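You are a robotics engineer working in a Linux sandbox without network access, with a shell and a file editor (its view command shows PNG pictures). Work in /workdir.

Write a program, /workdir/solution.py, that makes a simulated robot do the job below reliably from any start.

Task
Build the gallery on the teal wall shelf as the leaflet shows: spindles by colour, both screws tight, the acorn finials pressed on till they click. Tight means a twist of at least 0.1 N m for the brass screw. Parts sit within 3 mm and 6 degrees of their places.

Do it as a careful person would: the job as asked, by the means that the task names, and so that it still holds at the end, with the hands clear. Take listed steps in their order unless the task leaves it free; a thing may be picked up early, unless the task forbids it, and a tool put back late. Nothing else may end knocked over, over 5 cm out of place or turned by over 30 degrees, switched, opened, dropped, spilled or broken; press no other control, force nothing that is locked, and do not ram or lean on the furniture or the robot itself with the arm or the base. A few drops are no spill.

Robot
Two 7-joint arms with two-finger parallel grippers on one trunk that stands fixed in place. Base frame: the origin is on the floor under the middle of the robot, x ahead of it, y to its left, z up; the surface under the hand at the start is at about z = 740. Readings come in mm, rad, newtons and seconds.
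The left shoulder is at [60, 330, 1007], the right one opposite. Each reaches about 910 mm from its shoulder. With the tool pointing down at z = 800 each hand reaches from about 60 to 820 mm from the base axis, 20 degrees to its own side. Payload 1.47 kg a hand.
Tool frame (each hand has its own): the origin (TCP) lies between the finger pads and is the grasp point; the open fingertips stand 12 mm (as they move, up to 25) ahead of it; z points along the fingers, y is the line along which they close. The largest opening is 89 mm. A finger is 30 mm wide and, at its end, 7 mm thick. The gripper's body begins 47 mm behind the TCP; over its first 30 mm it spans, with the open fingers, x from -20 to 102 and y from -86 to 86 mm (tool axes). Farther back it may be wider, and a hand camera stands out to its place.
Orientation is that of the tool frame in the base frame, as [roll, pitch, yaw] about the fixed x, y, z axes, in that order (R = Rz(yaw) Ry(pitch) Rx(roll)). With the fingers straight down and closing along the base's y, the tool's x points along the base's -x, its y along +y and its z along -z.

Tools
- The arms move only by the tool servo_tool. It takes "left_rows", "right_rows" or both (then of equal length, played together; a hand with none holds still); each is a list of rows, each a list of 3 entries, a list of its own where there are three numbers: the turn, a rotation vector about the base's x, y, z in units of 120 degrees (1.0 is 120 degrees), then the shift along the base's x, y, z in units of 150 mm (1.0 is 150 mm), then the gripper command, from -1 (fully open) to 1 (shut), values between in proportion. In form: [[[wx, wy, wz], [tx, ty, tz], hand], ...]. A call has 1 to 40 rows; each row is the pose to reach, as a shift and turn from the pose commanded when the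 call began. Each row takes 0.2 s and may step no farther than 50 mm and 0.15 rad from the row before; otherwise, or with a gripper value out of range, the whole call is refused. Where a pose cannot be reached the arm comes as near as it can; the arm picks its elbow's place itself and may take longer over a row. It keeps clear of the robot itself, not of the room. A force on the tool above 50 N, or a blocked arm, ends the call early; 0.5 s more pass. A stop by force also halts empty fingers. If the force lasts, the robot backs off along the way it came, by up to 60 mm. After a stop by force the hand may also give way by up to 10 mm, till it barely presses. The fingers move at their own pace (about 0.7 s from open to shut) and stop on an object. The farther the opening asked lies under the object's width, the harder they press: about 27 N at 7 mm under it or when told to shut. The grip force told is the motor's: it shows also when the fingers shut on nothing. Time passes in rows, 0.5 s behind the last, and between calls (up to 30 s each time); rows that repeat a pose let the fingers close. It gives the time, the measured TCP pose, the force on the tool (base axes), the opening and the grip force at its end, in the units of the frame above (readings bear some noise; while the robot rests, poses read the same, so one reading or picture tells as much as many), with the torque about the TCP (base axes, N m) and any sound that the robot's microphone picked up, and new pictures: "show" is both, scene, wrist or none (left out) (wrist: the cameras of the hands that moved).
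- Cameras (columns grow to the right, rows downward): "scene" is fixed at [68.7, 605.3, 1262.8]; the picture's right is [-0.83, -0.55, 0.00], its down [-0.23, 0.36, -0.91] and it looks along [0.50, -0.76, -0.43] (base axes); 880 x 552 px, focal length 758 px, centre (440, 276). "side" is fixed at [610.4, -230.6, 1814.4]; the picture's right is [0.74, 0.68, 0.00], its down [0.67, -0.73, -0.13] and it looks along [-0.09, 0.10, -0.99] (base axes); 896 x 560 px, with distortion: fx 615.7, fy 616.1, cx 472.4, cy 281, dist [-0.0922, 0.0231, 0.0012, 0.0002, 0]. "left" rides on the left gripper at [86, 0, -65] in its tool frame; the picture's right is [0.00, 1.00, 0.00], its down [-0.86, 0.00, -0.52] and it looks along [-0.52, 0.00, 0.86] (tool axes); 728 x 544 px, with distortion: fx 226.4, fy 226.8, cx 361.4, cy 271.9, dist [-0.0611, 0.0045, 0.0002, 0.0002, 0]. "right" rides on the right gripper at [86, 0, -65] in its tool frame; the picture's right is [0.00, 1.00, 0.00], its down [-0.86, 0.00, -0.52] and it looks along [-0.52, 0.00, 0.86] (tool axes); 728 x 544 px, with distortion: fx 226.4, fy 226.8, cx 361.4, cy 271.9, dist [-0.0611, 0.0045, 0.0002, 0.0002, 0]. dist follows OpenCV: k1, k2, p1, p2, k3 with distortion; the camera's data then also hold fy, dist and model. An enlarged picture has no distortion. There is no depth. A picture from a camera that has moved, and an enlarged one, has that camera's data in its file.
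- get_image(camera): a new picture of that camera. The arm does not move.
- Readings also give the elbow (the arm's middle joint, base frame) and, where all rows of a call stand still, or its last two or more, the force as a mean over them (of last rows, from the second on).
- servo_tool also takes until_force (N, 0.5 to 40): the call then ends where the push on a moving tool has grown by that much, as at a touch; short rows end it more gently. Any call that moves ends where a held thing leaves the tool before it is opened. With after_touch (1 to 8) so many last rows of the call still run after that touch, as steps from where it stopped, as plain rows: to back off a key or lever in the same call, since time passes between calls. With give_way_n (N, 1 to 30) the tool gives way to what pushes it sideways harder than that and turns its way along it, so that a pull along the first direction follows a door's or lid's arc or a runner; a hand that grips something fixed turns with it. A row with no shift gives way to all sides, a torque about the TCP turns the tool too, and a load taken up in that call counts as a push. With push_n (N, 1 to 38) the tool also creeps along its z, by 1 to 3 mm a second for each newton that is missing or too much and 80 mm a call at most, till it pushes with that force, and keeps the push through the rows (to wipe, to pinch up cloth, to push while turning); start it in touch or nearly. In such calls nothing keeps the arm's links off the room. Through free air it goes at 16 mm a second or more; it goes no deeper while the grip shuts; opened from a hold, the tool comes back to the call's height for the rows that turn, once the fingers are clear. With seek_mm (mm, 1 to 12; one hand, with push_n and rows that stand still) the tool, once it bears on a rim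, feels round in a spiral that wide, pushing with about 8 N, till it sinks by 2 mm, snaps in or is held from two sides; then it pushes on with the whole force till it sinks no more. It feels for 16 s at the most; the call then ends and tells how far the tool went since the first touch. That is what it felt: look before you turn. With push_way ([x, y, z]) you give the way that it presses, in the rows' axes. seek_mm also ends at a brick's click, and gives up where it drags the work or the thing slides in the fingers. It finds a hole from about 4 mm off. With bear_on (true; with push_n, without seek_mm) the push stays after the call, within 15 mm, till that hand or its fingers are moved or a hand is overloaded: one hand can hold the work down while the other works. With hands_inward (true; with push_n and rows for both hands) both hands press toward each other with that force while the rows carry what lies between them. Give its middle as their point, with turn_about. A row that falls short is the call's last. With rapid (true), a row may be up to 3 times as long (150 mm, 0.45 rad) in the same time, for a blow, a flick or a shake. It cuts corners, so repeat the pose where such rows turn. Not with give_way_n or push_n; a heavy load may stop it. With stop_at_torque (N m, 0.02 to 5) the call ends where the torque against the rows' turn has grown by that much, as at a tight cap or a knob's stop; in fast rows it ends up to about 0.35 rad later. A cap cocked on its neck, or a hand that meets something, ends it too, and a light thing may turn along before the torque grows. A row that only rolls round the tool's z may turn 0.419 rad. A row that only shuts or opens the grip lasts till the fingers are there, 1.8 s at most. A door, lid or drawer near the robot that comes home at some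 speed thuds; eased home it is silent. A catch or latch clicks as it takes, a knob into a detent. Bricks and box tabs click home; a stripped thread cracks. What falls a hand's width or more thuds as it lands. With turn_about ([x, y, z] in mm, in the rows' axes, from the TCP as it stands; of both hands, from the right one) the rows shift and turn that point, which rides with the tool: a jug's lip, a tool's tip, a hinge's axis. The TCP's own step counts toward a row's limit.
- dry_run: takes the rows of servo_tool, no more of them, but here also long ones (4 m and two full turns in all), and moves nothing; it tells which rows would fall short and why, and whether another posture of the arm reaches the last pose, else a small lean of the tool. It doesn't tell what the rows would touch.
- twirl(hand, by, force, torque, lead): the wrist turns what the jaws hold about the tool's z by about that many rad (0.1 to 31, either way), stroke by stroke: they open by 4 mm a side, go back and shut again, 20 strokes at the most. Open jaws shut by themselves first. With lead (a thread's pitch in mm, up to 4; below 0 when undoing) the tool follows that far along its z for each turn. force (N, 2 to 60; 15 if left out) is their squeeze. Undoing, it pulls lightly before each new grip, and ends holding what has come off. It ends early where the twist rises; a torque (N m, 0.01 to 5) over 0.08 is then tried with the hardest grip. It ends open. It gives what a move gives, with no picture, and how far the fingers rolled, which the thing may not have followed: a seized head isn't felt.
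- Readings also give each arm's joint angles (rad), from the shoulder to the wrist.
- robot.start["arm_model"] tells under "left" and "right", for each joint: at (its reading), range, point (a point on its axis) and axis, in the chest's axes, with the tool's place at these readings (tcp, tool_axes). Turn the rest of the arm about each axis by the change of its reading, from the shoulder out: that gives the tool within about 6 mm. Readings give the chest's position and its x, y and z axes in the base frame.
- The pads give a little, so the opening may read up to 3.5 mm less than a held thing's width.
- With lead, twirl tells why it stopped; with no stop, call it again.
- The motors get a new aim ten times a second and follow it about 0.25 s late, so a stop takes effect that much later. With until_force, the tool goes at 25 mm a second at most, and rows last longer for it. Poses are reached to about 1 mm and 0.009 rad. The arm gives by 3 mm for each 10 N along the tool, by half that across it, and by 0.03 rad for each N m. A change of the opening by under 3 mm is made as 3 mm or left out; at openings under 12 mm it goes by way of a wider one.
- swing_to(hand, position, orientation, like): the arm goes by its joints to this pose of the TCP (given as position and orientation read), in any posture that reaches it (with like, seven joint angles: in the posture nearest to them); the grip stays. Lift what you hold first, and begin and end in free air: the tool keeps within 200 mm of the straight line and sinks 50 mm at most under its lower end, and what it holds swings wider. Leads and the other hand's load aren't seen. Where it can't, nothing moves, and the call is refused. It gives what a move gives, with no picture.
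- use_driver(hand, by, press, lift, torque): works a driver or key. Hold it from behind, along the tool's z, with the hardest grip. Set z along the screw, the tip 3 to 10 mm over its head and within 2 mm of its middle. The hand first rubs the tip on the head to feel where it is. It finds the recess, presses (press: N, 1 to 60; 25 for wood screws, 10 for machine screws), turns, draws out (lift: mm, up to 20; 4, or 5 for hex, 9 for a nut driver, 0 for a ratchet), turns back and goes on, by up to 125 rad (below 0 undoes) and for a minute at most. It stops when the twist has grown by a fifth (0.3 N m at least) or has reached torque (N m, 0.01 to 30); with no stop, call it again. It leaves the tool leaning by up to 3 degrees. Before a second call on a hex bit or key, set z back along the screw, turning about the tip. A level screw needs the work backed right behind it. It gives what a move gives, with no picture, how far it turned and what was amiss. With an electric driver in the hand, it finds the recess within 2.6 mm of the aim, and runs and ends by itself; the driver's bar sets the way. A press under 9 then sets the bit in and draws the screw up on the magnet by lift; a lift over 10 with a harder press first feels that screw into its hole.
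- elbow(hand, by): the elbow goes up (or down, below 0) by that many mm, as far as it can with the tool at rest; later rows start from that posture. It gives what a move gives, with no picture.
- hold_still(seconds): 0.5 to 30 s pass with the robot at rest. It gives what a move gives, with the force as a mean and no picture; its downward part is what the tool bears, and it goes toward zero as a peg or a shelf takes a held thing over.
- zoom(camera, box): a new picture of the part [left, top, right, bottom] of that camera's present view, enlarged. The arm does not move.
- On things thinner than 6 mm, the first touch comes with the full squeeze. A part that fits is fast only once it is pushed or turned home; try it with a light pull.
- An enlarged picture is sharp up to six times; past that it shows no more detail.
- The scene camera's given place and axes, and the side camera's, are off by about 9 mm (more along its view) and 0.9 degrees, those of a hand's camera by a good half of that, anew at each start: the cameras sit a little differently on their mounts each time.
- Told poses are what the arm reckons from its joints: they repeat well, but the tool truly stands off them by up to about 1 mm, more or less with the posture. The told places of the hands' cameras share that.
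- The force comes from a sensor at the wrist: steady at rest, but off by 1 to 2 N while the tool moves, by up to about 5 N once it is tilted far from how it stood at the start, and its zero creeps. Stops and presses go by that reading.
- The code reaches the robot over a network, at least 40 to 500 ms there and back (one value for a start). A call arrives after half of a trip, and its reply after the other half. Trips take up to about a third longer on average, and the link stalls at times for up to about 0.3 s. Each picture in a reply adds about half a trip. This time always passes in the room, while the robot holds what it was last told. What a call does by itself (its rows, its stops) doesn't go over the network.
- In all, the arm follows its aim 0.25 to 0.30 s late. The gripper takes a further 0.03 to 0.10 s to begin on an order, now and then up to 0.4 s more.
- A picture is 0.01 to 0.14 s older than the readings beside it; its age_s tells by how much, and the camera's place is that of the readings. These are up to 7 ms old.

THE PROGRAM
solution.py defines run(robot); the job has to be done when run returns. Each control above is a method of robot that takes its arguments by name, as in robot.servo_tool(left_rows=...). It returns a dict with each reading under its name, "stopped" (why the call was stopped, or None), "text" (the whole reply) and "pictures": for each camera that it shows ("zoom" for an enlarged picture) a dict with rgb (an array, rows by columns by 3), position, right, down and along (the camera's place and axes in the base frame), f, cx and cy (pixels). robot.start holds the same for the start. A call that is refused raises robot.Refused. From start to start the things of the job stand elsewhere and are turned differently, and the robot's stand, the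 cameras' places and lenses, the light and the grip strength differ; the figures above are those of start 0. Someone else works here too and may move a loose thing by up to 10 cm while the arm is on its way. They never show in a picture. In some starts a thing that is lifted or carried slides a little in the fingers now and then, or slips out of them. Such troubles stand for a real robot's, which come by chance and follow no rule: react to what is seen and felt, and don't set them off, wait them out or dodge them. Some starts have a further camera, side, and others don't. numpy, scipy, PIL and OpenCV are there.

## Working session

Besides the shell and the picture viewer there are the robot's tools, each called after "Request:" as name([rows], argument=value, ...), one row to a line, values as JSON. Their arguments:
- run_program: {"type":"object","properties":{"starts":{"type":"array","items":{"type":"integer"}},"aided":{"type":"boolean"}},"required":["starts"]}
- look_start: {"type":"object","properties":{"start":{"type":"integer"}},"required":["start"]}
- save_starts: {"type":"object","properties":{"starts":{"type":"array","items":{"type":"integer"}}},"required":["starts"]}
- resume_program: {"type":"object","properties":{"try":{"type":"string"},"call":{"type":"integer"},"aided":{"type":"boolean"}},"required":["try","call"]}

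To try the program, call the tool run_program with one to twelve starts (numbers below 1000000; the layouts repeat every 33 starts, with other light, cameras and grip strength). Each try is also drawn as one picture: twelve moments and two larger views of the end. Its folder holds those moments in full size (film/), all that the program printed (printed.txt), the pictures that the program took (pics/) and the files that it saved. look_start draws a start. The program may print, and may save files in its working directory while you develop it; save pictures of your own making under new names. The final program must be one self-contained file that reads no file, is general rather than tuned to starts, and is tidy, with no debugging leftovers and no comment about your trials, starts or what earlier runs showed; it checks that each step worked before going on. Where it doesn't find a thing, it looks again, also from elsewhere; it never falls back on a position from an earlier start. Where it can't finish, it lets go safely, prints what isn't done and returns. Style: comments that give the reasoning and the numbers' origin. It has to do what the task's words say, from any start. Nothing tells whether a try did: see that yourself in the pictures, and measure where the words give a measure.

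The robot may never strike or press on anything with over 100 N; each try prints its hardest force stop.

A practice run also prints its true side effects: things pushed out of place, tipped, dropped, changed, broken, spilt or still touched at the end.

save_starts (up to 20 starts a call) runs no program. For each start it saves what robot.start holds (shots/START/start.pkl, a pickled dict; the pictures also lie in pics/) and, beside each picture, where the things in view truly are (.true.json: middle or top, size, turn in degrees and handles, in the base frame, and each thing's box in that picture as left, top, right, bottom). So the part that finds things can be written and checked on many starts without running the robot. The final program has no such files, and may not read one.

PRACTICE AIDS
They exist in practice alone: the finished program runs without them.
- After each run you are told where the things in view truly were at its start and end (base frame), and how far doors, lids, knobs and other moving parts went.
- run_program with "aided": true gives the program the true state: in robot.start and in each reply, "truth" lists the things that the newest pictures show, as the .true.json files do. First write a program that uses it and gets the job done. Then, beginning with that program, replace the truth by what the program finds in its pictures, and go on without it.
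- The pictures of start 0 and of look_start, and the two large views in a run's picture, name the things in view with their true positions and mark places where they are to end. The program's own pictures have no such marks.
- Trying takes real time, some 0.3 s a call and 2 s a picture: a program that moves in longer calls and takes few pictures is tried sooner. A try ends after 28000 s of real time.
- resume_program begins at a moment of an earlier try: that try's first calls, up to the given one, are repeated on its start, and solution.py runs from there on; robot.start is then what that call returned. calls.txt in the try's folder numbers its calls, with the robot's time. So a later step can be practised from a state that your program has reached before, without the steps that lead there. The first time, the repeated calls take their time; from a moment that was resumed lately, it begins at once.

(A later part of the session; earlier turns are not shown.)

```bash
cd /workdir; cat src/g_plan.py
```

```text
# ---------------------------------------------------------------------------------------------
# Choosing hand and grip
# ---------------------------------------------------------------------------------------------

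class Hold:
    """A grip across a part's axis: `width` lies between the pads along the stretch `zone` of that axis.

    `faces` lists in degrees the turns about the axis that give the same grip; a turned part has any.
    `leans` lists the angles between the fingers and the axis, if only some will do, and `depth` says
    how far within the pads' edges the axis has to get.
    """

    def __init__(self, width, zone, faces=None, price=0.0, leans=None, depth=2.5):
        self.width, self.zone, self.price, self.only_leans, self.depth = width, zone, price, leans, depth
        self.faces = None if faces is None else np.array(faces) * DEG

    def leans(self, pose):
        """The leans that are worth trying on a part at this pose; one of them has the fingers straight down."""
        plumb = round(angle_between(pose[:3, 2], UP) / DEG)
        return np.unique(self.only_leans or (-30, -15, 0, 15, 30, 45, 60, 68, 75, 90, 105, plumb)) * DEG

    def bases(self, shape, pose):
        """The frames from which `grips` count, one for each way round that the part can be taken."""
        level = np.arctan2(pose[2, 1], pose[2, 0] + 1e-3)
        step = 15 if abs(pose[2, 2]) > 0.9 else 7.5  # on a lying part only a few are of use
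        spins = level + np.arange(0, 360, step) * DEG if self.faces is None else self.faces
        return [pose @ frame(rz(spin)) for spin in spins]

    def squared(self, shape, held):
        """The part's pose in the tool frame once the pads have centred it and laid it flat against them."""
        centre = apply(held, np.mean(self.zone) * UP)
        across = unit(held[1, :3] * (1, 1, 0)) if self.faces is None else np.round(held[1, :3])
        across = held[:3, :3] @ across
        held = turned(held, unit(np.cross(across, EY)) * angle_between(across, EY), centre)
        return shifted(held, -centre[1] * EY)

    @functools.lru_cache(None)
    def grips(self, lean):
        """The costs and tool poses of the grips with the fingers at this lean to the axis, cheapest first."""
        axes, tip = tool_axes(0, lean), finger_tip(self.width)
        across, along = (v.ravel() for v in np.meshgrid(np.arange(-18, 18.1, 1.5), np.arange(-8, 24.1, 0.75)))
        poses = np.tile(frame(axes), (len(across), 1, 1))
        poses[:, :3, 3] = np.mean(self.zone) * UP - np.stack([across, 0 * across, tip - along], 1) @ axes.T
        x, _, z = ((np.linspace(*self.zone, 12)[:, None] * UP - poses[:, None, :3, 3]) @ axes).T
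        depth = np.minimum(FINGER_HALF_WIDTH - np.abs(x), np.minimum(tip - z, z - tip + PAD_LENGTH))
        # The part should lie well inside the pads, but not so deep that the hand is in its way.
        costs = self.price + 3 * (1 - np.clip(depth / 5, 0, 1).mean(0)) + 0.015 * np.abs(across) + 0.01 * np.abs(along - 14)
        firm = np.flatnonzero(((depth > 2).mean(0) > 0.1) & (depth.max(0) > self.depth))
        firm = firm[costs[firm].argsort()]
        return costs[firm], poses[firm]


class EndHold(Hold):
    """A grip on both ends of a lying part, for where a wall leaves no room at its side."""

    def bases(self, shape, pose):
        yaws = azimuth(pose[:3, 2]) + np.array([0.5, -0.5]) * np.pi
        return [frame(rz(yaw), apply(pose, shape.middle)) for yaw in yaws if abs(pose[2, 2]) < 0.2]

    def squared(self, shape, held):
        return shifted(held, -apply(held, shape.middle)[1] * EY)


# The first hold of each part is the one in which it is built in; the others only serve to move it.
HOLDS = {
    POST: [Hold(22, (58, 85), faces=(0, 90, 180, 270)), Hold(22, (20, 80), faces=(0, 90, 180, 270))],
    FERRULE: [Hold(22, (0, FERRULE_HEIGHT)), EndHold(FERRULE_HEIGHT, (-4, 8), price=2)],
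    SPINDLE: [Hold(18, (44, 52))],
    RAIL: [Hold(24, (0, RAIL_HEIGHT), faces=(90, 270), leans=(30, 38))],  # only so does the camera see an end
    SCREW: [Hold(10.8, (SHANK, 26)), EndHold(SCREW_LENGTH, (0, 1.5), price=2)],
    FINIAL: [Hold(21.2, (0, 8.7)), EndHold(29, (-3, 0), price=1)],
    DRIVER: [Hold(33, (145, 165), leans=(68, 75), depth=8)]}  # the palm must not hide its tip
# The tilts in degrees at which each can be put down. A ferrule let go at under 57 tips onto its face.
LAID_DOWN = {POST: [90], FERRULE: [0, 35, 90], SPINDLE: [90], RAIL: [0], SCREW: [83], FINIAL: [0, 95], DRIVER: []}
SLACK = 4.0  # a side, when the fingers let go


class Seat:
    """A part's place. `entry` is how far over its end position its foot meets the rim; a bare spot has none."""

    def __init__(self, kind, pose, entry=0.0, gap=16.0):
        self.kind, self.pose, self.entry = kind, pose, entry
        self.hover = (entry + gap) * UP  # from where the camera sees foot and rim apart
        # The screw heads and spindle tops that finials and rail go over are narrower than the grip.
        self.floor = apply(pose, kind.shape.points)[:, 2].min() + entry * (kind not in (FINIALS, RAILS))
        self.thing = None
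        self.fast = False  # whether its screw is tight or its finial has clicked
        self.checked = False  # whether its part was still seen in place once its neighbours were in

    @property
    def rim(self):
        return self.pose[:3, 3] + self.entry * UP

    def has(self, pose):
        """Whether a part at this pose is in place. The task allows 3 mm and 6 degrees; one that is
        too high by nearly that much is caught on the rim."""
        if pose is None:
            return False
        shift = apply(pose, self.kind.shape.middle) - apply(self.pose, self.kind.shape.middle)
        return shift[2] < 1.8 and np.linalg.norm(shift) < 3 and angle_between(pose[:3, 2], UP) < 5 * DEG


class Errand:
    """One part's way: the hand, the tool's poses and postures at both ends, and the opening to come with."""

    def __init__(self, arm, thing, hold, cost, pick, place):
        self.arm, self.thing, self.hold, self.cost = arm, thing, hold, cost
        self.pick, self.q_pick, self.opening = pick
        self.seat, self.place, self.q_place = place
        self.held = None  # the part's pose in the tool frame, while the hand has it
        self.measured = False  # whether that has been seen, and not just reckoned


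def widened(solids, margin):
    """Grown sideways only, since the fingers have to come close to what a thing rests on."""
    level = np.sqrt(1 - np.minimum(solids.poses[:, 2, :3] ** 2, 1))
    return Solids(solids.poses, solids.halves + margin * level, solids.drums)


def ways_to_hold(arm, hold, shape, poses, lean, skew, near=None):
    """The bases of the part at these poses that the arm reaches, each with its cost and its pose's index."""
    found = []
    for index, pose in enumerate(poses):
        for base in hold.bases(shape, pose):
            tool = base @ hold.grips(lean)[1][0]
            # The fingers must close nearly level and not point up, and the camera must not be slung under them.
            if abs(tool[2, 1]) < skew and tool[2, 2] < 0.3 and tool[2, 0] > -0.72:
                tilt = np.arctan2(tool[2, 0], -tool[2, 2])
                cost = arm.posture(tool, near, pull=0.06)[1] + max(0.5 * tilt, -1.2 * tilt) + 4 * abs(tool[2, 1])
                cost += 1.5 * sum(np.linalg.norm(snag[:3, 3] - tool[:3, 3]) < 50
                                  and np.linalg.norm(turn_between(snag, tool)) < 20 * DEG for snag in arm.snags)
                found.append((cost, base, index))
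    return sorted((way for way in found if way[0] < np.inf), key=lambda way: way[0])


def clearing(top, pose, opening):
    """How far the hand has to rise from this pose to have its fingertips well over that height."""
    return top + 15 - fingertip_height(pose, opening)


def reachable(arm, pose, lift, solids):
    """A posture for the pose from which the hand can also go straight up, by that lift or more; else None."""
    (q, _), high = arm.posture(pose), shifted(pose, max(lift + 8, 60) * UP)
    if q is not None and arm.link_room(q, solids) > 0 and len(arm.postures(high)):
        return None if arm.follow(pose, high, q) is None else q
    return None


def first_clear(poses, opening, solids):
    """The index of the first pose at which the hand has room, or None."""
    points, gaps = hand_points(opening)
    solids, left = solids.near(apply(poses[0], (20, 0, -90)), 220), np.arange(len(poses))
    while len(left):
        room = solids.distance(apply(poses[left[0]], points)) - gaps
        worst = room.argmin()
        if room[worst] > 0.8:
            return left[0]
        # The same point of the hand rules out most of the other poses at little cost.
        left = left[solids.distance(poses[left, :3, :3] @ points[worst] + poses[left, :3, 3]) - gaps[worst] > 0.81]
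    return None


def hidden_share(arm, tool, points, solids):
    """How many of the points the solids or the palm hide from the camera while the hand is at this pose."""
    hidden = (solids + PALM.grown(4).moved(tool)).hide(points[solids.distance(points) > 0], arm.eye_pose(tool)[:3, 3])
    return hidden.sum() / max(len(hidden), 1)


def best_pick(arm, thing, width, costs, grips, ways, solids):
    """The cheapest grip that has room: its cost, the grip, and the tool's pose, posture and opening."""
    best = np.inf, None, None
    for crowding, gap, margin in ((0, 6, 5), (0.7, 4, 2.5), (2, 2.5, 1), (5, 1.7, -0.3)):
        around = widened(solids, margin) + thing.solids
        for base_cost, base, _ in ways:
            within = base_cost + crowding + costs < best[0]
            i = first_clear(base @ grips[within], width + 2 * gap, around) if within.any() else None
            if i is None:
                continue
            pose = base @ grips[i]
            q = reachable(arm, pose, clearing(thing.top, pose, width + 2 * gap), solids)
            if q is not None:
                cost = base_cost + crowding + costs[i] + 2 * hidden_share(arm, shifted(pose, 25 * UP), thing.core, solids)
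                best = min(best, (cost, grips[i], (pose, q, width + 2 * gap)), key=lambda option: option[0])
    return best


def best_place(arm, seats, width, grip, ways, solids):
    """The cheapest way to bring that grip to one of the seats: its cost, and the seat, pose and posture."""
    best = np.inf, None
    for crowding, margin in ((0, 5), (0.7, 2)):
        around = widened(solids, margin)
        for base_cost, base, index in ways:
            seat, pose = seats[index], base @ grip
            if base_cost + crowding < best[0] and hand_room(pose, width + 2 * SLACK, around) > 0.8:
                shape = seat.kind.shape
                q = reachable(arm, pose, clearing(apply(seat.pose, shape.points)[:, 2].max(), pose, width), solids)
                tool, part = shifted(pose, seat.hover), shifted(seat.pose, seat.hover)
                rim = seat.rim + UP + np.vstack([circle(4, 12), circle(11, 12)])
                blind = hidden_share(arm, tool, rim, solids + shape.solids.moved(part)) * (shape is not RAIL)
                cost = base_cost + crowding + 3 * hidden_share(arm, tool, apply(part, shape.core), solids) + 8 * blind ** 3
                if q is not None and cost < best[0]:
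                    best = cost, (seat, pose, q)
    return best


def plan_errand(arms, thing, holds, seats, solids):
    """The cheapest way to take the thing to one of the seats in one grip, or None."""
    shape, options, best = thing.shape, [], None
    poses = [thing.pose] + [thing.pose @ frame(ry(np.pi), FERRULE_HEIGHT * UP)] * (shape is FERRULE)  # either end up
    for arm, hold, lean in [(arm, hold, lean) for arm in arms for hold in holds for lean in hold.leans(thing.pose)]:
        picks = ways_to_hold(arm, hold, shape, poses, lean, 0.3, arm.joints)
        places = ways_to_hold(arm, hold, shape, [seat.pose for seat in seats], lean, 0.1) if picks else []
        if places:
            costs, grips = hold.grips(lean)
            _, base, index = places[0]
            high = fingertip_height(base @ grips, hold.width) > seats[index].floor + 1.3
            if high.any():
                options.append((picks[0][0] + costs[high][0] + places[0][0], arm, hold, costs[high], grips[high], picks, places))
    for least, arm, hold, costs, grips, picks, places in sorted(options, key=lambda option: option[0]):
        if best is not None and least > best.cost:
            break
        pick_cost, grip, pick = best_pick(arm, thing, hold.width, costs, grips, picks, solids)
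        if pick is not None:
            place_cost, place = best_place(arm, seats, hold.width, grip, places, solids)
            if place is not None and (best is None or pick_cost + place_cost < best.cost):
                best = Errand(arm, thing, hold, pick_cost + place_cost, pick, place)
    return best


def spare_seats(world, thing):
    """Poses on a free spot of the board, near the robot, where the thing can be put down and taken anew."""
    grid = np.stack(np.meshgrid(np.arange(-125, 126, 25), np.arange(-350, 351, 25), [BOARD_THICKNESS]), -1)
    spots = apply(world.board, grid.reshape(-1, 3))
    solids = world.solids(thing)
    room = solids.distances(spots + 8 * UP)[solids.poses[:, 2, 3] > world.board_top].min(0) - thing.shape.radius
    spot = spots[(np.linalg.norm(spots[:, :2] - (480, 0), axis=1) / 100 + np.maximum(50 - room, 0) / 8).argmin()]
    return [[Seat(thing.kind, thing.kind.resting(tilt * DEG, yaw, spot))
             for yaw in (np.arange(12) * 30 * DEG if tilt > 0 or thing.shape is RAIL else [0])]
            for tilt in LAID_DOWN[thing.shape]]


def plan(takers, thing, seats, world, arms):
    """An errand for one of the takers: to a seat or, if no good grip serves at both ends, to a spare spot."""
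    solids, holds = world.solids(thing), HOLDS[thing.shape]
    direct = plan_errand(takers, thing, holds[:1], seats, solids)
    if direct is not None and (direct.cost < 6.5 or thing.set_aside):
        return direct
    found = [direct]
    for spots in spare_seats(world, thing):
        while errand := plan_errand(takers, thing, holds, spots, solids):
            rest = errand.seat.pose
            errand.cost += 2.5 + 4 * (thing.shape is FERRULE) * (1 - rest[2, 2])  # on its side it may roll
            found.append(errand)
            if thing.shape is FERRULE and rest[2, 2] > 0.5:
                rest = thing.kind.resting(0, 0, np.r_[rest[:2, 3], world.board_top])
            if not seats or plan_errand(arms, Thing(thing.kind, rest), holds[:1], seats, solids):
                break
            errand.cost += 5  # from there it would have to be set aside once more
            spots.remove(errand.seat)
    return min(filter(None, found), key=lambda errand: errand.cost, default=None)


def plan_tow(arms, ferrule, seats, world):
    """The shortest straight slide that brings a standing ferrule to where a hand can take it."""
    solids, on_board = world.solids(ferrule), ferrule.middle[2] > world.board_top + FERRULE_HEIGHT / 4
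    for length, way in itertools.product(range(40, 221, 20), circle(1, 36)):
        swept = ferrule.middle + np.arange(10, length + 1, 5)[:, None, None] * way + circle(11, 12)
        stays_level = not on_board or world.beyond_board(ferrule.middle + length * way) < -8
        if stays_level and solids.distance(swept.reshape(-1, 3)).min() > 2:
            short_of_it = Thing(FERRULES, shifted(ferrule.pose, (length - 15) * way))
            if plan_errand(arms, short_of_it, HOLDS[FERRULE][:1], seats, solids):
                return length * way
    raise Trouble("a ferrule stands where no hand gets at it")


def leaflet_steps(shelf):
    """The seats in the leaflet's order; within one step the order is free."""
    row, ends = PITCH * np.arange(-2, 3), (-POST_Y, POST_Y)
    post_top = POST_LENGTH - TENON
    rail_top = post_top + RAIL_HEIGHT

    def seats(kinds, ys, z, entry):
        return [Seat(kind, shelf @ frame(origin=(0, y, z)), entry) for kind, y in zip(itertools.cycle(kinds), ys)]

    return [seats([POSTS], ends, -TENON, TENON),
            seats([FERRULES], row, -RECESS, RECESS),
            seats([BLUE, ORANGE, YELLOW, ORANGE], row, FERRULE_HEIGHT - RECESS - SPINDLE_PIN, SPINDLE_PIN),
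            seats([RAILS], [0], post_top, 7),
            seats([SCREWS], ends, post_top - THREAD_START, RAIL_HEIGHT + THREAD_START),
            seats([FINIALS], ends, rail_top, SCREW_LENGTH - SHANK)]
```

```bash
cd /workdir; cat src/h_job.py
```

```text
# ---------------------------------------------------------------------------------------------
# Looking, taking and putting
# ---------------------------------------------------------------------------------------------

ALONG_X = np.array([-20, 0, 20, 160, 180, 200]) * DEG  # hand yaws that lay the picture's long side along the board
# The pushes in N that end a descent. The arm's lag adds some 10 N, and the fingers hold 20 N by friction.
PUSH = {POST: 10, FERRULE: 6, SPINDLE: 10, RAIL: 10, SCREW: 8, FINIAL: 5}
FINIAL_PRESS = 18  # N; a finial clicks at 13 to 15
SEATED = 1.5  # a part that stops short by more than this stands on the rim; the lowest rim is 3 mm high


def tool_for(seat_pose, shape, held, tool):
    """The pose nearest to `tool` that has the held part at the seat."""
    part = tool @ held
    axis = np.cross(part[:3, 2], seat_pose[:3, 2])
    part = turned(part, unit(axis) * angle_between(part[:3, 2], seat_pose[:3, 2]), part[:3, 3])
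    if shape.profile is None:
        period = 2 * np.pi / len(HOLDS[shape][0].faces)
        twist = azimuth((inverse(part) @ seat_pose)[:, 0])
        part = part @ frame(rz((twist + period / 2) % period - period / 2))
    return frame(part[:3, :3], seat_pose[:3, 3]) @ inverse(held)


def furthest_move(shape, a, b):
    """How far the part's outline lies apart at two poses; a turned part may spin."""
    points = shape.points * ((1, 1, 1) if shape.profile is None else (0, 0, 1))
    return float(np.linalg.norm(apply(a, points) - apply(b, points), axis=1).max())


def measure_held(errand, view, others=Solids()):
    """Measures how the part lies in the fingers, where its weight or a push may have slid or swung it.

    One picture cannot tell a shift along the line of sight, so once the part has been seen in the
    hand, any change is put down to a slide up or down.
    """
    tool, held = view.tool, errand.held
    down, first_down = (unit(-pose[2, :3] * (1, 0, 1)) for pose in (tool, errand.pick))
    ways = [down] + [first_down] * (not errand.measured and angle_between(down, first_down) > 0.3)
    spread = (0.25, 0.3, 1.5, 0.01, 0.03, 0.01) if errand.measured else (0.7, 0.4, 0.7, 0.01, 0.03, 0.01)
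    axes = tool[:3, :3] @ np.stack([np.cross(EY, down), EY, down], 1)
    grip = apply(held, np.mean(errand.hold.zone) * UP)
    for slides, swings, enough in ((range(-4, 11, 2), [0], 0.82), (range(-8, 27, 2), [0, -8, 8, -16, 16], 0.72)):
        guesses = [(0.06 * bool(slide or swing), tool @ shifted(turned(held, swing * DEG * EY, grip), slide * way))
                   for way, slide, swing in itertools.product(ways, slides, swings)]
        share, pose = best_fit(errand.thing.shape, guesses, view, spread, others, axes=axes)
        log('held', '%.2f' % share, apply(inverse(tool) @ pose, errand.thing.shape.middle) - apply(held, errand.thing.shape.middle), turn_between(held, inverse(tool) @ pose) / DEG)
        if share > enough:
            errand.held, errand.measured = inverse(tool) @ pose, True
            errand.arm.load = apply(errand.held, errand.thing.shape.points)
            return
    raise Trouble(f"the {errand.thing.kind.name} is not seen in the fingers")


def feel_in(arm, goal, force, spots):
    """Lowers the tool to the goal; where its load lands on the rim, it tries again at the next of the spots.

    The fits are closer than the arm's repeatability of some 0.4 mm. Spot 0 is the goal itself, and
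    the others wind outward from it like a sunflower's seeds. Gives how far short it ended.
    """
    for k in spots:
        aside = shifted(goal, 0.35 * np.sqrt(k) * rz(2.4 * k) @ EX)
        if k:
            arm.line(shifted(aside, (arm.pose[2, 3] - goal[2, 3] + 1.5) * UP))
        arm.line(shifted(aside, -(2 + 0.4 * force) * UP), 2, until_force=force)
        short = arm.pose[2, 3] - goal[2, 3]
        log('peck', k, arm.pose[:3, 3] - goal[:3, 3], arm.value('wrist_force'))
        if short < SEATED:
            break
    return short


class Bench:
    """The two arms and what they know of the place."""

    def __init__(self, robot):
        self.left, self.right = self.arms = [Arm(robot, "left"), Arm(robot, "right")]
        self.world, self.steps = None, []
        self.focus = np.array([560, -80, 770.0])  # the place last worked at
        self.shelf_in_doubt = False
        self.homes = {}  # where the things that are not built in were first taken from

    # ----- looking

    def survey(self, arm, solids):
        """Four pictures from above that cover this arm's half of the board and the table around it."""
        views = []
        for x, y in ((-110, 70), (90, 70), (90, 340), (-110, 340)):
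            centre = apply(self.world.shelf, (x, arm.side * y, -SHELF_HEIGHT))
            arm.look_from_above(centre, 340, solids, yaws=ALONG_X)
            views.append(arm.look_at(centre, 175))
        arm.park(solids)
        return views

    def get_ready(self, setbacks):
        """Finds the shelf, calibrates both hands on it and takes stock. Each new try starts from another place."""
        ground, middle = unknown_ground(), np.array([520, -80, 770.0]) + 90 * bool(setbacks) * rz(2.4 * len(setbacks)) @ EX
        self.left.park(ground)
        self.right.look_from_above(middle, 370, ground, yaws=ALONG_X)
        shelf = find_shelf(self.right.look_at(middle + 40 * EX, 420))
        self.world = world = World(calibrate(self.right, shelf))
        views = self.survey(self.right, ground)
        self.left.mount.offset = self.left.mount.offset + world.shelf[:3, 3] - calibrate(self.left, world.shelf)[:3, 3]
        views += self.survey(self.left, ground)
        world.find_board(views)
        world.find_long(RAILS, views, world.shelf[:3, 3], 400)
        world.find_long(DRIVERS, views, world.shelf[:3, 3], 400)
        world.find_long(LEAFLETS, views, apply(world.shelf, (330, 0, 0)), 200)
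        for thing in world.find_small(views):  # each gets a close look before it is gripped
            if thing.merit > LIKELY / 2 and world.lacks(thing.kind) and world.has_room_for(thing):
                world.things.append(thing)
        self.steps = leaflet_steps(world.shelf)

    def make_way_for(self, arm):
        (self.left if arm is self.right else self.right).park(self.world.solids())

    def arm_for(self, point):
        arm = min(self.arms, key=lambda arm: np.linalg.norm(arm.shoulder - point))
        self.make_way_for(arm)
        return arm

    def look_about(self, place, height, effort=6):
        """Takes in what lies about that place."""
        arm = self.arm_for(place)
        arm.look_from_above(place, height, self.world.solids())
        view = arm.look_at(place, 0.55 * height)
        self.world.observe(view, arm.look_at, effort)
        return view

    def search(self, kind, height):
        """Looks the table over patch by patch, the nearest first, for one more small part or for a long one."""
        world, views, known = self.world, [], len(self.world.loose(kind))
        patches = [apply(world.shelf, (x, y, -SHELF_HEIGHT)) for x in (-160, 0, 170) for y in range(-450, 451, 180)]
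        for patch in [self.focus] + sorted(patches, key=lambda patch: np.linalg.norm(patch - self.focus)):
            with contextlib.suppress(Trouble):
                views.append(self.look_about(np.r_[patch[:2], world.board_top], height, 12 * (kind in SMALL_KINDS)))
                if kind in LONG_KINDS:
                    world.find_long(kind, views, world.shelf[:3, 3], 400)
            log('search', kind.name, patch, len(world.loose(kind)))
            if len(world.loose(kind)) > known if kind in SMALL_KINDS else any(it.sure for it in world.loose(kind)):
                return

    def inspect(self, errand):
        """Looks at the errand's part from above, where it may have been moved; gives it and the camera's place."""
        arm, world, kind, place = errand.arm, self.world, errand.thing.kind, errand.thing.middle
        arm.look_from_above(place, 210, world.solids(), near=errand.q_pick)
        view = arm.look_at(place, NUDGE + 0.7 * kind.shape.radius * (kind in LONG_KINDS))
        world.observe(view, arm.look_at, 4)
        if kind in LONG_KINDS:
            world.find_long(kind, [view], place, NUDGE)
        thing = min(world.loose(kind), key=lambda other: np.linalg.norm(other.middle - place), default=None)
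        if thing is not None and np.linalg.norm(thing.middle - place) < 30:
            thing.set_aside = errand.thing.set_aside
            if kind in SMALL_KINDS:
                world.things.remove(thing)
                thing = world.second_look(thing, arm.look_at(thing.middle, kind.shape.radius + 10), [kind])
                world.things += [thing] if thing else []
            if thing is not None:
                log('inspect', thing.kind.name, thing.middle, thing.pose[:3, 2], np.array(thing.debug), 'moved', thing.middle - place)
                return thing, view.eye
        raise Trouble(f"the {kind.name} is not where it was")

    def follow_shelf(self):
        """Measures the shelf anew. It stands loose on its mat, and takes along what is built on it."""
        world, middle = self.world, apply(self.world.shelf, SHELF.middle * (1, 1, 0))
        arm = self.arm_for(middle)
        arm.look_from_above(middle, 270, world.solids())
        view = arm.look_at(middle, 230)
        built = [thing for thing in world.things if thing.seat is not None]
        whole = Group([(SHELF, world.shelf)] + [(thing.shape, thing.pose) for thing in built])

        def fitted(move):
            for reach in (4, 2):
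                move = fit(whole, move, [view], (5, 5, 0.01, 1e-4, 1e-4, 0.03), reach, pivot=apply(move, middle))
            return agreement(whole, move, [view], tolerance=0.6)[0], move

        # Once the rail is on, it hides much of the shelf and is the better mark.
        shape, pose = next(((thing.shape, thing.pose) for thing in built if thing.kind is RAILS), (SHELF, world.shelf))
        guesses = [turned(pose, twist * UP, middle) for twist in np.arange(-20, 20.1, 1) * DEG]
        found = Plan([view], pose[:3, 3], 330, 1.5).search(shape, guesses, NUDGE, pieces=200)
        share, move = max(map(fitted, [np.eye(4)] + [it @ inverse(pose) for _, it in found[:3]]), key=lambda option: option[0])
        log('shelf', share, apply(move, middle) - middle, turn_between(np.eye(4), move) / DEG)
        if share < 0.7:
            raise Trouble("the shelf is not seen")
        if furthest_move(SHELF, world.shelf, move @ world.shelf) > 2.5:  # less may be the arm's own error
            for holder in built + sum(self.steps, []):
                holder.pose = move @ holder.pose
            world.shelf = move @ world.shelf

    def measure_seat(self, view, seat, hiding=Solids()):
        """The seat's pose as this picture shows it, from the shelf and from what the part will touch there."""
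        built = [(t.shape, t.pose) for t in self.world.things if t.seat is not None and t is not seat.thing]
        points = apply(seat.pose, seat.kind.shape.points)
        built.append((SHELF, self.world.shelf))
        touched = [shape.solids.moved(pose).distance(points).min() < 2 for shape, pose in built]
        others = sum((shape.solids.moved(pose) for (shape, pose), it in zip(built, touched) if not it), hiding)
        group, spread = Group(list(itertools.compress(built, touched))), (1.5, 1.5, 0.3, 0.002, 0.002, 0.004)
        guesses = [(0, np.eye(4))] + [(0.15, frame(origin=way)) for way in circle(4.5, 6)]
        _, error = best_fit(group, guesses, view, spread, others, reach=3.5, pivot=seat.rim)
        error = fit(group, error, [view], spread, 1.5, others=others, pivot=seat.rim)
        share, length = agreement(group, error, [view], others)
        log('seat', np.array([share, length]), apply(error, seat.rim) - seat.rim, turn_between(np.eye(4), error) * 1e3)
        self.shelf_in_doubt |= share < 0.45 or np.linalg.norm(apply(error, seat.rim) - seat.rim) > 4
        if share < 0.45 or length < 25:
            raise Trouble(f"the place of a {seat.kind.name} is not seen")
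        return error @ seat.pose

    def sight(self, seat, view):
        """The pose in which the picture shows the seat's part at or near its place, or None."""
        shape, others = seat.kind.shape, self.world.solids(seat.thing).near(seat.rim, 200)
        try:
            seen = self.measure_seat(view, seat, shape.solids.grown(0.5).moved(seat.pose))
        except Trouble:
            return None
        guesses = [(0.05 * way.any(), shifted(seen, way)) for way in (0 * UP, *circle(2, 4), 2 * UP, 4 * UP, 7 * UP)]
        share, pose = best_fit(shape, guesses, view, (0.7, 0.7, 1, 0.03, 0.03, 0.03), others.moved(seen @ inverse(seat.pose)))
        log('SEATED?', seat.kind.name, '%.2f' % share, apply(pose, shape.middle) - apply(seen, shape.middle), turn_between(seen, pose) / DEG)
        return seat.pose @ inverse(seen) @ pose if share > 0.7 else None

    def face(self, seat):
        """Brings a camera in front of the seat and a little above, where nothing hides it; gives that arm."""
        arm, solids = self.arm_for(seat.rim), self.world.solids()
        for distance in (170, 220):
            eye = seat.rim + distance * self.world.shelf[:3, :3] @ unit(np.array([-1, 0, 0.8]))
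            pose, q = arm.lookout(eye, seat.rim, solids)
            if pose is not None:
                arm.travel(pose, q, solids)
                return arm
        raise Trouble(f"no camera gets a sight of the {seat.kind.name}")

    def look_into(self, seat, arm):
        """The pose of the seat's part, or None. What the first picture has against it, a second must bear out."""
        points = np.vstack([apply(seat.pose, seat.kind.shape.core), seat.rim + circle(35, 8)])
        pose = self.sight(seat, arm.look(points))
        return pose if seat.has(pose) else self.sight(seat, self.face(seat).look(points))

    def vacate(self, seat, pose):
        """The seat's part counts as loose again, at that pose if it was seen."""
        thing, seat.thing, seat.checked, self.focus = seat.thing, None, False, seat.rim
        thing.seat, thing.askew, thing.pose = None, True, thing.pose if pose is None else pose
        self.look_about(seat.rim, 220)
        raise Trouble(f"the {seat.kind.name} is not in its seat")

    def confirm(self, seat, arm):
        pose = self.look_into(seat, arm)
        if not seat.has(pose):
            self.vacate(seat, pose)

    # ----- taking a part

    def choose(self, seats, setbacks):
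        """The handiest errand for one of the seats. What lies where there have been setbacks comes last."""
        def wanted():
            return [thing for kind in kinds for thing in world.loose(kind)]

        def cheapest(things, seats):
            errands = [plan(self.arms, thing, [seat for seat in seats if seat.kind is thing.kind], world, self.arms)
                       for thing in things]
            return min(filter(None, errands), default=None, key=lambda errand: errand.cost - 3 * errand.thing.set_aside
                       + 4 * sum(np.linalg.norm(errand.thing.middle - place) < 15 for place in setbacks))

        world, kinds = self.world, list(dict.fromkeys(seat.kind for seat in seats))
        errand = cheapest(wanted(), seats)
        if errand is None:  # what is known may not lie quite as thought, and there may be more
            for thing in wanted():
                self.look_about(thing.middle, 200)
            for kind in [kind for kind in kinds if world.lacks(kind) or kind in LONG_KINDS][:1]:
                self.search(kind, (300 if kind in LONG_KINDS else 220) + 40 * (len(setbacks) % 3))
            errand = cheapest(wanted(), seats)
        if errand is None:  # a neighbour may be in the fingers' way
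            errand = cheapest([other for kind in (FERRULES, SCREWS, FINIALS) for other in world.loose(kind) if any(
                0 < thing.solids.distance(other.middle[None])[0] < 45 for thing in wanted())], [])
        if errand is None:
            raise NoGrip(f"no {kinds[0].name} is found that can be gripped")
        return errand

    def approach(self, arm, thing, seats, last_eye):
        """Brings the open fingers over the part and measures it from there; gives the errand to go by."""
        world, shape = self.world, thing.shape
        sight = (last_eye - thing.middle) / (last_eye - thing.middle)[2]
        for _ in range(3):
            errand = plan([arm], thing, seats, world, self.arms)
            if errand is None:
                raise Trouble(f"no grip on the {thing.kind.name} has room")
            log('plan', arm.name, type(errand.hold).__name__, '%.1f' % errand.cost, errand.pick[:3, 3], yt(errand.pick), errand.opening, '->', errand.seat.pose[:3, 3], yt(errand.place))
            arm.tried = [errand.pick, errand.place]
            above = shifted(errand.pick, clearing(thing.top, errand.pick, errand.opening) * UP)
            arm.set_grip(errand.opening)
            arm.go_over(above, errand.q_pick, world.solids())
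            if hidden_share(arm, above, thing.core, world.solids(thing)) > 0.6:  # as behind the backboard
                return errand
            view, before = arm.look_at(thing.middle, shape.radius + 10), thing.pose
            # From above it is hard to tell whether a thing at the board's edge is on the board or beside it.
            lifts = BOARD_THICKNESS * np.array([0, -0.5, 0.5, -1, 1])
            guesses = [(0.01 * abs(lift), shifted(before, lift * sight)) for lift in lifts]
            share, pose = best_fit(shape, guesses, view, (2, 2, 0.4, 0.04, 0.04, 0.1),
                                   world.solids(thing).near(thing.middle, 150), tolerance=0.45, reach=2.5)
            log('approach', apply(pose, shape.middle), pose[:3, 2], share, furthest_move(shape, before, pose))
            if share < 0.5:
                raise Trouble(f"the {thing.kind.name} is not under the fingers")
            thing.pose = pose
            if furthest_move(shape, before, pose) < 2:
                break
        errand.pick = shifted(errand.pick, (thing.middle - apply(before, shape.middle)) * (1, 1, 0))
        return errand

    def pick(self, errand):
        """Shuts the fingers on the part and notes how it lies in them."""
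        arm, thing, above = errand.arm, errand.thing, errand.arm.aimed
        if arm.line(errand.pick, 8, until_force=4):
            if arm.pose[2, 3] - errand.pick[2, 3] > 2.5:
                arm.move(above)
                raise Trouble(f"the fingers met something at the {thing.kind.name}")
            arm.rise(0.7)
        arm.set_grip(0)
        if abs(arm.opening - errand.hold.width) > 3:
            arm.set_grip(errand.opening)
            arm.move(above)
            raise Trouble(f"the fingers did not get the {thing.kind.name}")
        held = inverse(arm.pose) @ thing.pose
        if (errand.place @ held)[:3, 2] @ errand.seat.pose[:3, 2] < 0 and thing.shape is FERRULE:  # either end up
            held = held @ frame(ry(np.pi), FERRULE_HEIGHT * UP)
        log('picked', held[:3, 3], held[:3, 2], arm.value('wrist_force'))
        errand.pick, errand.held = arm.pose, errand.hold.squared(thing.shape, held)
        arm.load, thing.pose, thing.askew = apply(errand.held, thing.shape.points), arm.pose @ errand.held, False
        if thing.kind is DRIVERS:
            self.homes.setdefault(DRIVERS, thing.pose)
        self.world.things.remove(thing)

    @contextlib.contextmanager
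    def holding(self, seats, setbacks):
        """Takes up a part for one of the seats, if need be after setting it or a neighbour aside.

        If it is still in the hand afterwards, it goes back.
        """
        for _ in range(4):
            errand = self.choose(seats, setbacks)
            self.focus = errand.thing.middle
            self.make_way_for(errand.arm)
            thing, eye = self.inspect(errand)
            errand = self.approach(errand.arm, thing, [seat for seat in seats if seat.kind is thing.kind], eye)
            self.pick(errand)
            try:
                errand.arm.rise(40, 10)
                if errand.seat in seats:
                    yield errand
                    return
                self.set_aside(errand)
            finally:
                if errand.held is not None:
                    self.put_back(errand)
        raise Trouble(f"no grip takes a {seats[0].kind.name} to its place")

    # ----- putting it down

    def let_go(self, errand, pose):
        arm, thing = errand.arm, errand.thing
        arm.load, errand.held, thing.pose = np.zeros((0, 3)), None, pose
        self.world.things.append(thing)
        arm.set_grip(errand.hold.width + 2 * SLACK)
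        arm.rise(max(clearing(thing.top, arm.pose, arm.opening), 15))

    def put_back(self, errand):
        """Takes the part back to where it came from or, if it has slipped out, looks where it fell."""
        arm, thing = errand.arm, errand.thing
        with contextlib.suppress(Trouble):
            arm.rise(30)
        for home in (self.homes.get(thing.kind, thing.pose), thing.pose, None):
            with contextlib.suppress(Trouble):
                if len(arm.load):
                    goal = shifted(arm.aimed, (self.world.table - apply(arm.aimed, arm.load)[:, 2].min()) * UP)
                    if home is not None:  # with no way back, it is set down right here
                        goal = tool_for(home, thing.shape, errand.held, errand.pick)
                        arm.go_over(shifted(goal, 40 * UP), errand.q_pick, self.world.solids())
                    feel_in(arm, goal, 3, range(8 if thing.shape is SPINDLE else 1))  # the rack has holes too
                    return self.let_go(errand, arm.pose @ errand.held)
        if errand.held is not None:
            self.focus, arm.load = np.r_[arm.pose[:2, 3], self.world.board_top], np.zeros((0, 3))
            arm.set_grip(FULL_OPENING / 2)
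            self.look_about(self.focus, 260)

    def set_aside(self, errand):
        arm = errand.arm
        arm.go_over(shifted(errand.place, 25 * UP), errand.q_place, self.world.solids())
        arm.line(shifted(errand.place, -1 * UP), 5, until_force=3)
        errand.thing.set_aside = True
        self.let_go(errand, arm.pose @ errand.held)

    def line_up(self, errand, seen):
        """Measures part and seat in one picture, so that the arm's error drops out; gives the seat's pose."""
        arm, seat, shape = errand.arm, errand.seat, errand.thing.shape
        hover = seat.hover - 40 * self.world.shelf[:3, 0] * (shape is RAIL)  # right over its seat, the rail hides it
        for _ in range(3):
            arm.move(shifted(tool_for(seen, shape, errand.held, arm.aimed), hover), 10)
            view = arm.look(np.vstack([apply(arm.pose @ errand.held, shape.points), seat.rim + circle(45, 8)]))
            measure_held(errand, view)
            part = view.tool @ errand.held
            seen = self.measure_seat(view, seat, shape.solids.grown(0.5).moved(part))
            if furthest_move(shape, part, shifted(tool_for(seen, shape, errand.held, arm.aimed) @ errand.held, hover)) < 4.5:
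                break
        return seen

    def insert(self, errand):
        arm, seat, shape, seen = errand.arm, errand.seat, errand.thing.shape, errand.seat.pose
        in_front = 40 * self.world.shelf[:3, 0] * (shape is RAIL)
        above = shifted(tool_for(seen, shape, errand.held, errand.place), seat.hover - in_front)
        arm.go_over(above, errand.q_place, self.world.solids())
        clicks, spots = arm.clicks, itertools.count(1)
        for attempt in range(6):
            seen = self.line_up(errand, seen)
            goal = tool_for(seen, shape, errand.held, arm.aimed)
            if shape is RAIL:
                arm.move(shifted(goal, seat.hover), 10)
            arm.move(shifted(goal, (seat.entry + 2) * UP), 6)
            if shape is FINIAL:  # its socket is a millimetre wider all round than the screw's head
                arm.line(shifted(goal, -3 * UP), 2, until_force=PUSH[shape])
                if arm.clicks == clicks:
                    arm.press(FINIAL_PRESS)
                if arm.clicks > clicks:
                    break
            elif shape is SCREW:  # each landing swings it a little between the pads, so it is looked at again
                feel_in(arm, goal, PUSH[shape], [max(attempt - 1, 0)])
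            else:
                feel_in(arm, goal, PUSH[shape], [0, *itertools.islice(spots, 3)])
            # A part that stands on the rim may have slid up in the fingers while the tool went all the way.
            allowed = SEATED + 1.0 * (shape is FINIAL)
            if arm.pose[2, 3] - goal[2, 3] < allowed:
                view = arm.look(np.vstack([apply(arm.pose @ errand.held, shape.points), seat.rim + circle(25, 8)]))
                with contextlib.suppress(Trouble):
                    measure_held(errand, view, self.world.solids().near(seat.rim, 150).moved(seen @ inverse(seat.pose)))
                if (arm.pose @ errand.held)[2, 3] - seen[2, 3] < allowed:
                    break
            arm.line(shifted(arm.aimed, (seen[2, 3] + seat.hover[2] - (arm.pose @ errand.held)[2, 3]) * UP), 10)
        else:
            raise Trouble(f"the {seat.kind.name} does not go in")
        log('INSERTED', seat.kind.name, (arm.pose @ errand.held)[:3, 3] - seen[:3, 3], arm.value('wrist_force'), arm.clicks - clicks)
        seat.thing, errand.thing.seat, seat.fast = errand.thing, seat, shape is FINIAL and arm.clicks > clicks
        self.let_go(errand, seat.pose)
        if not seat.fast:
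            self.confirm(seat, arm)
```

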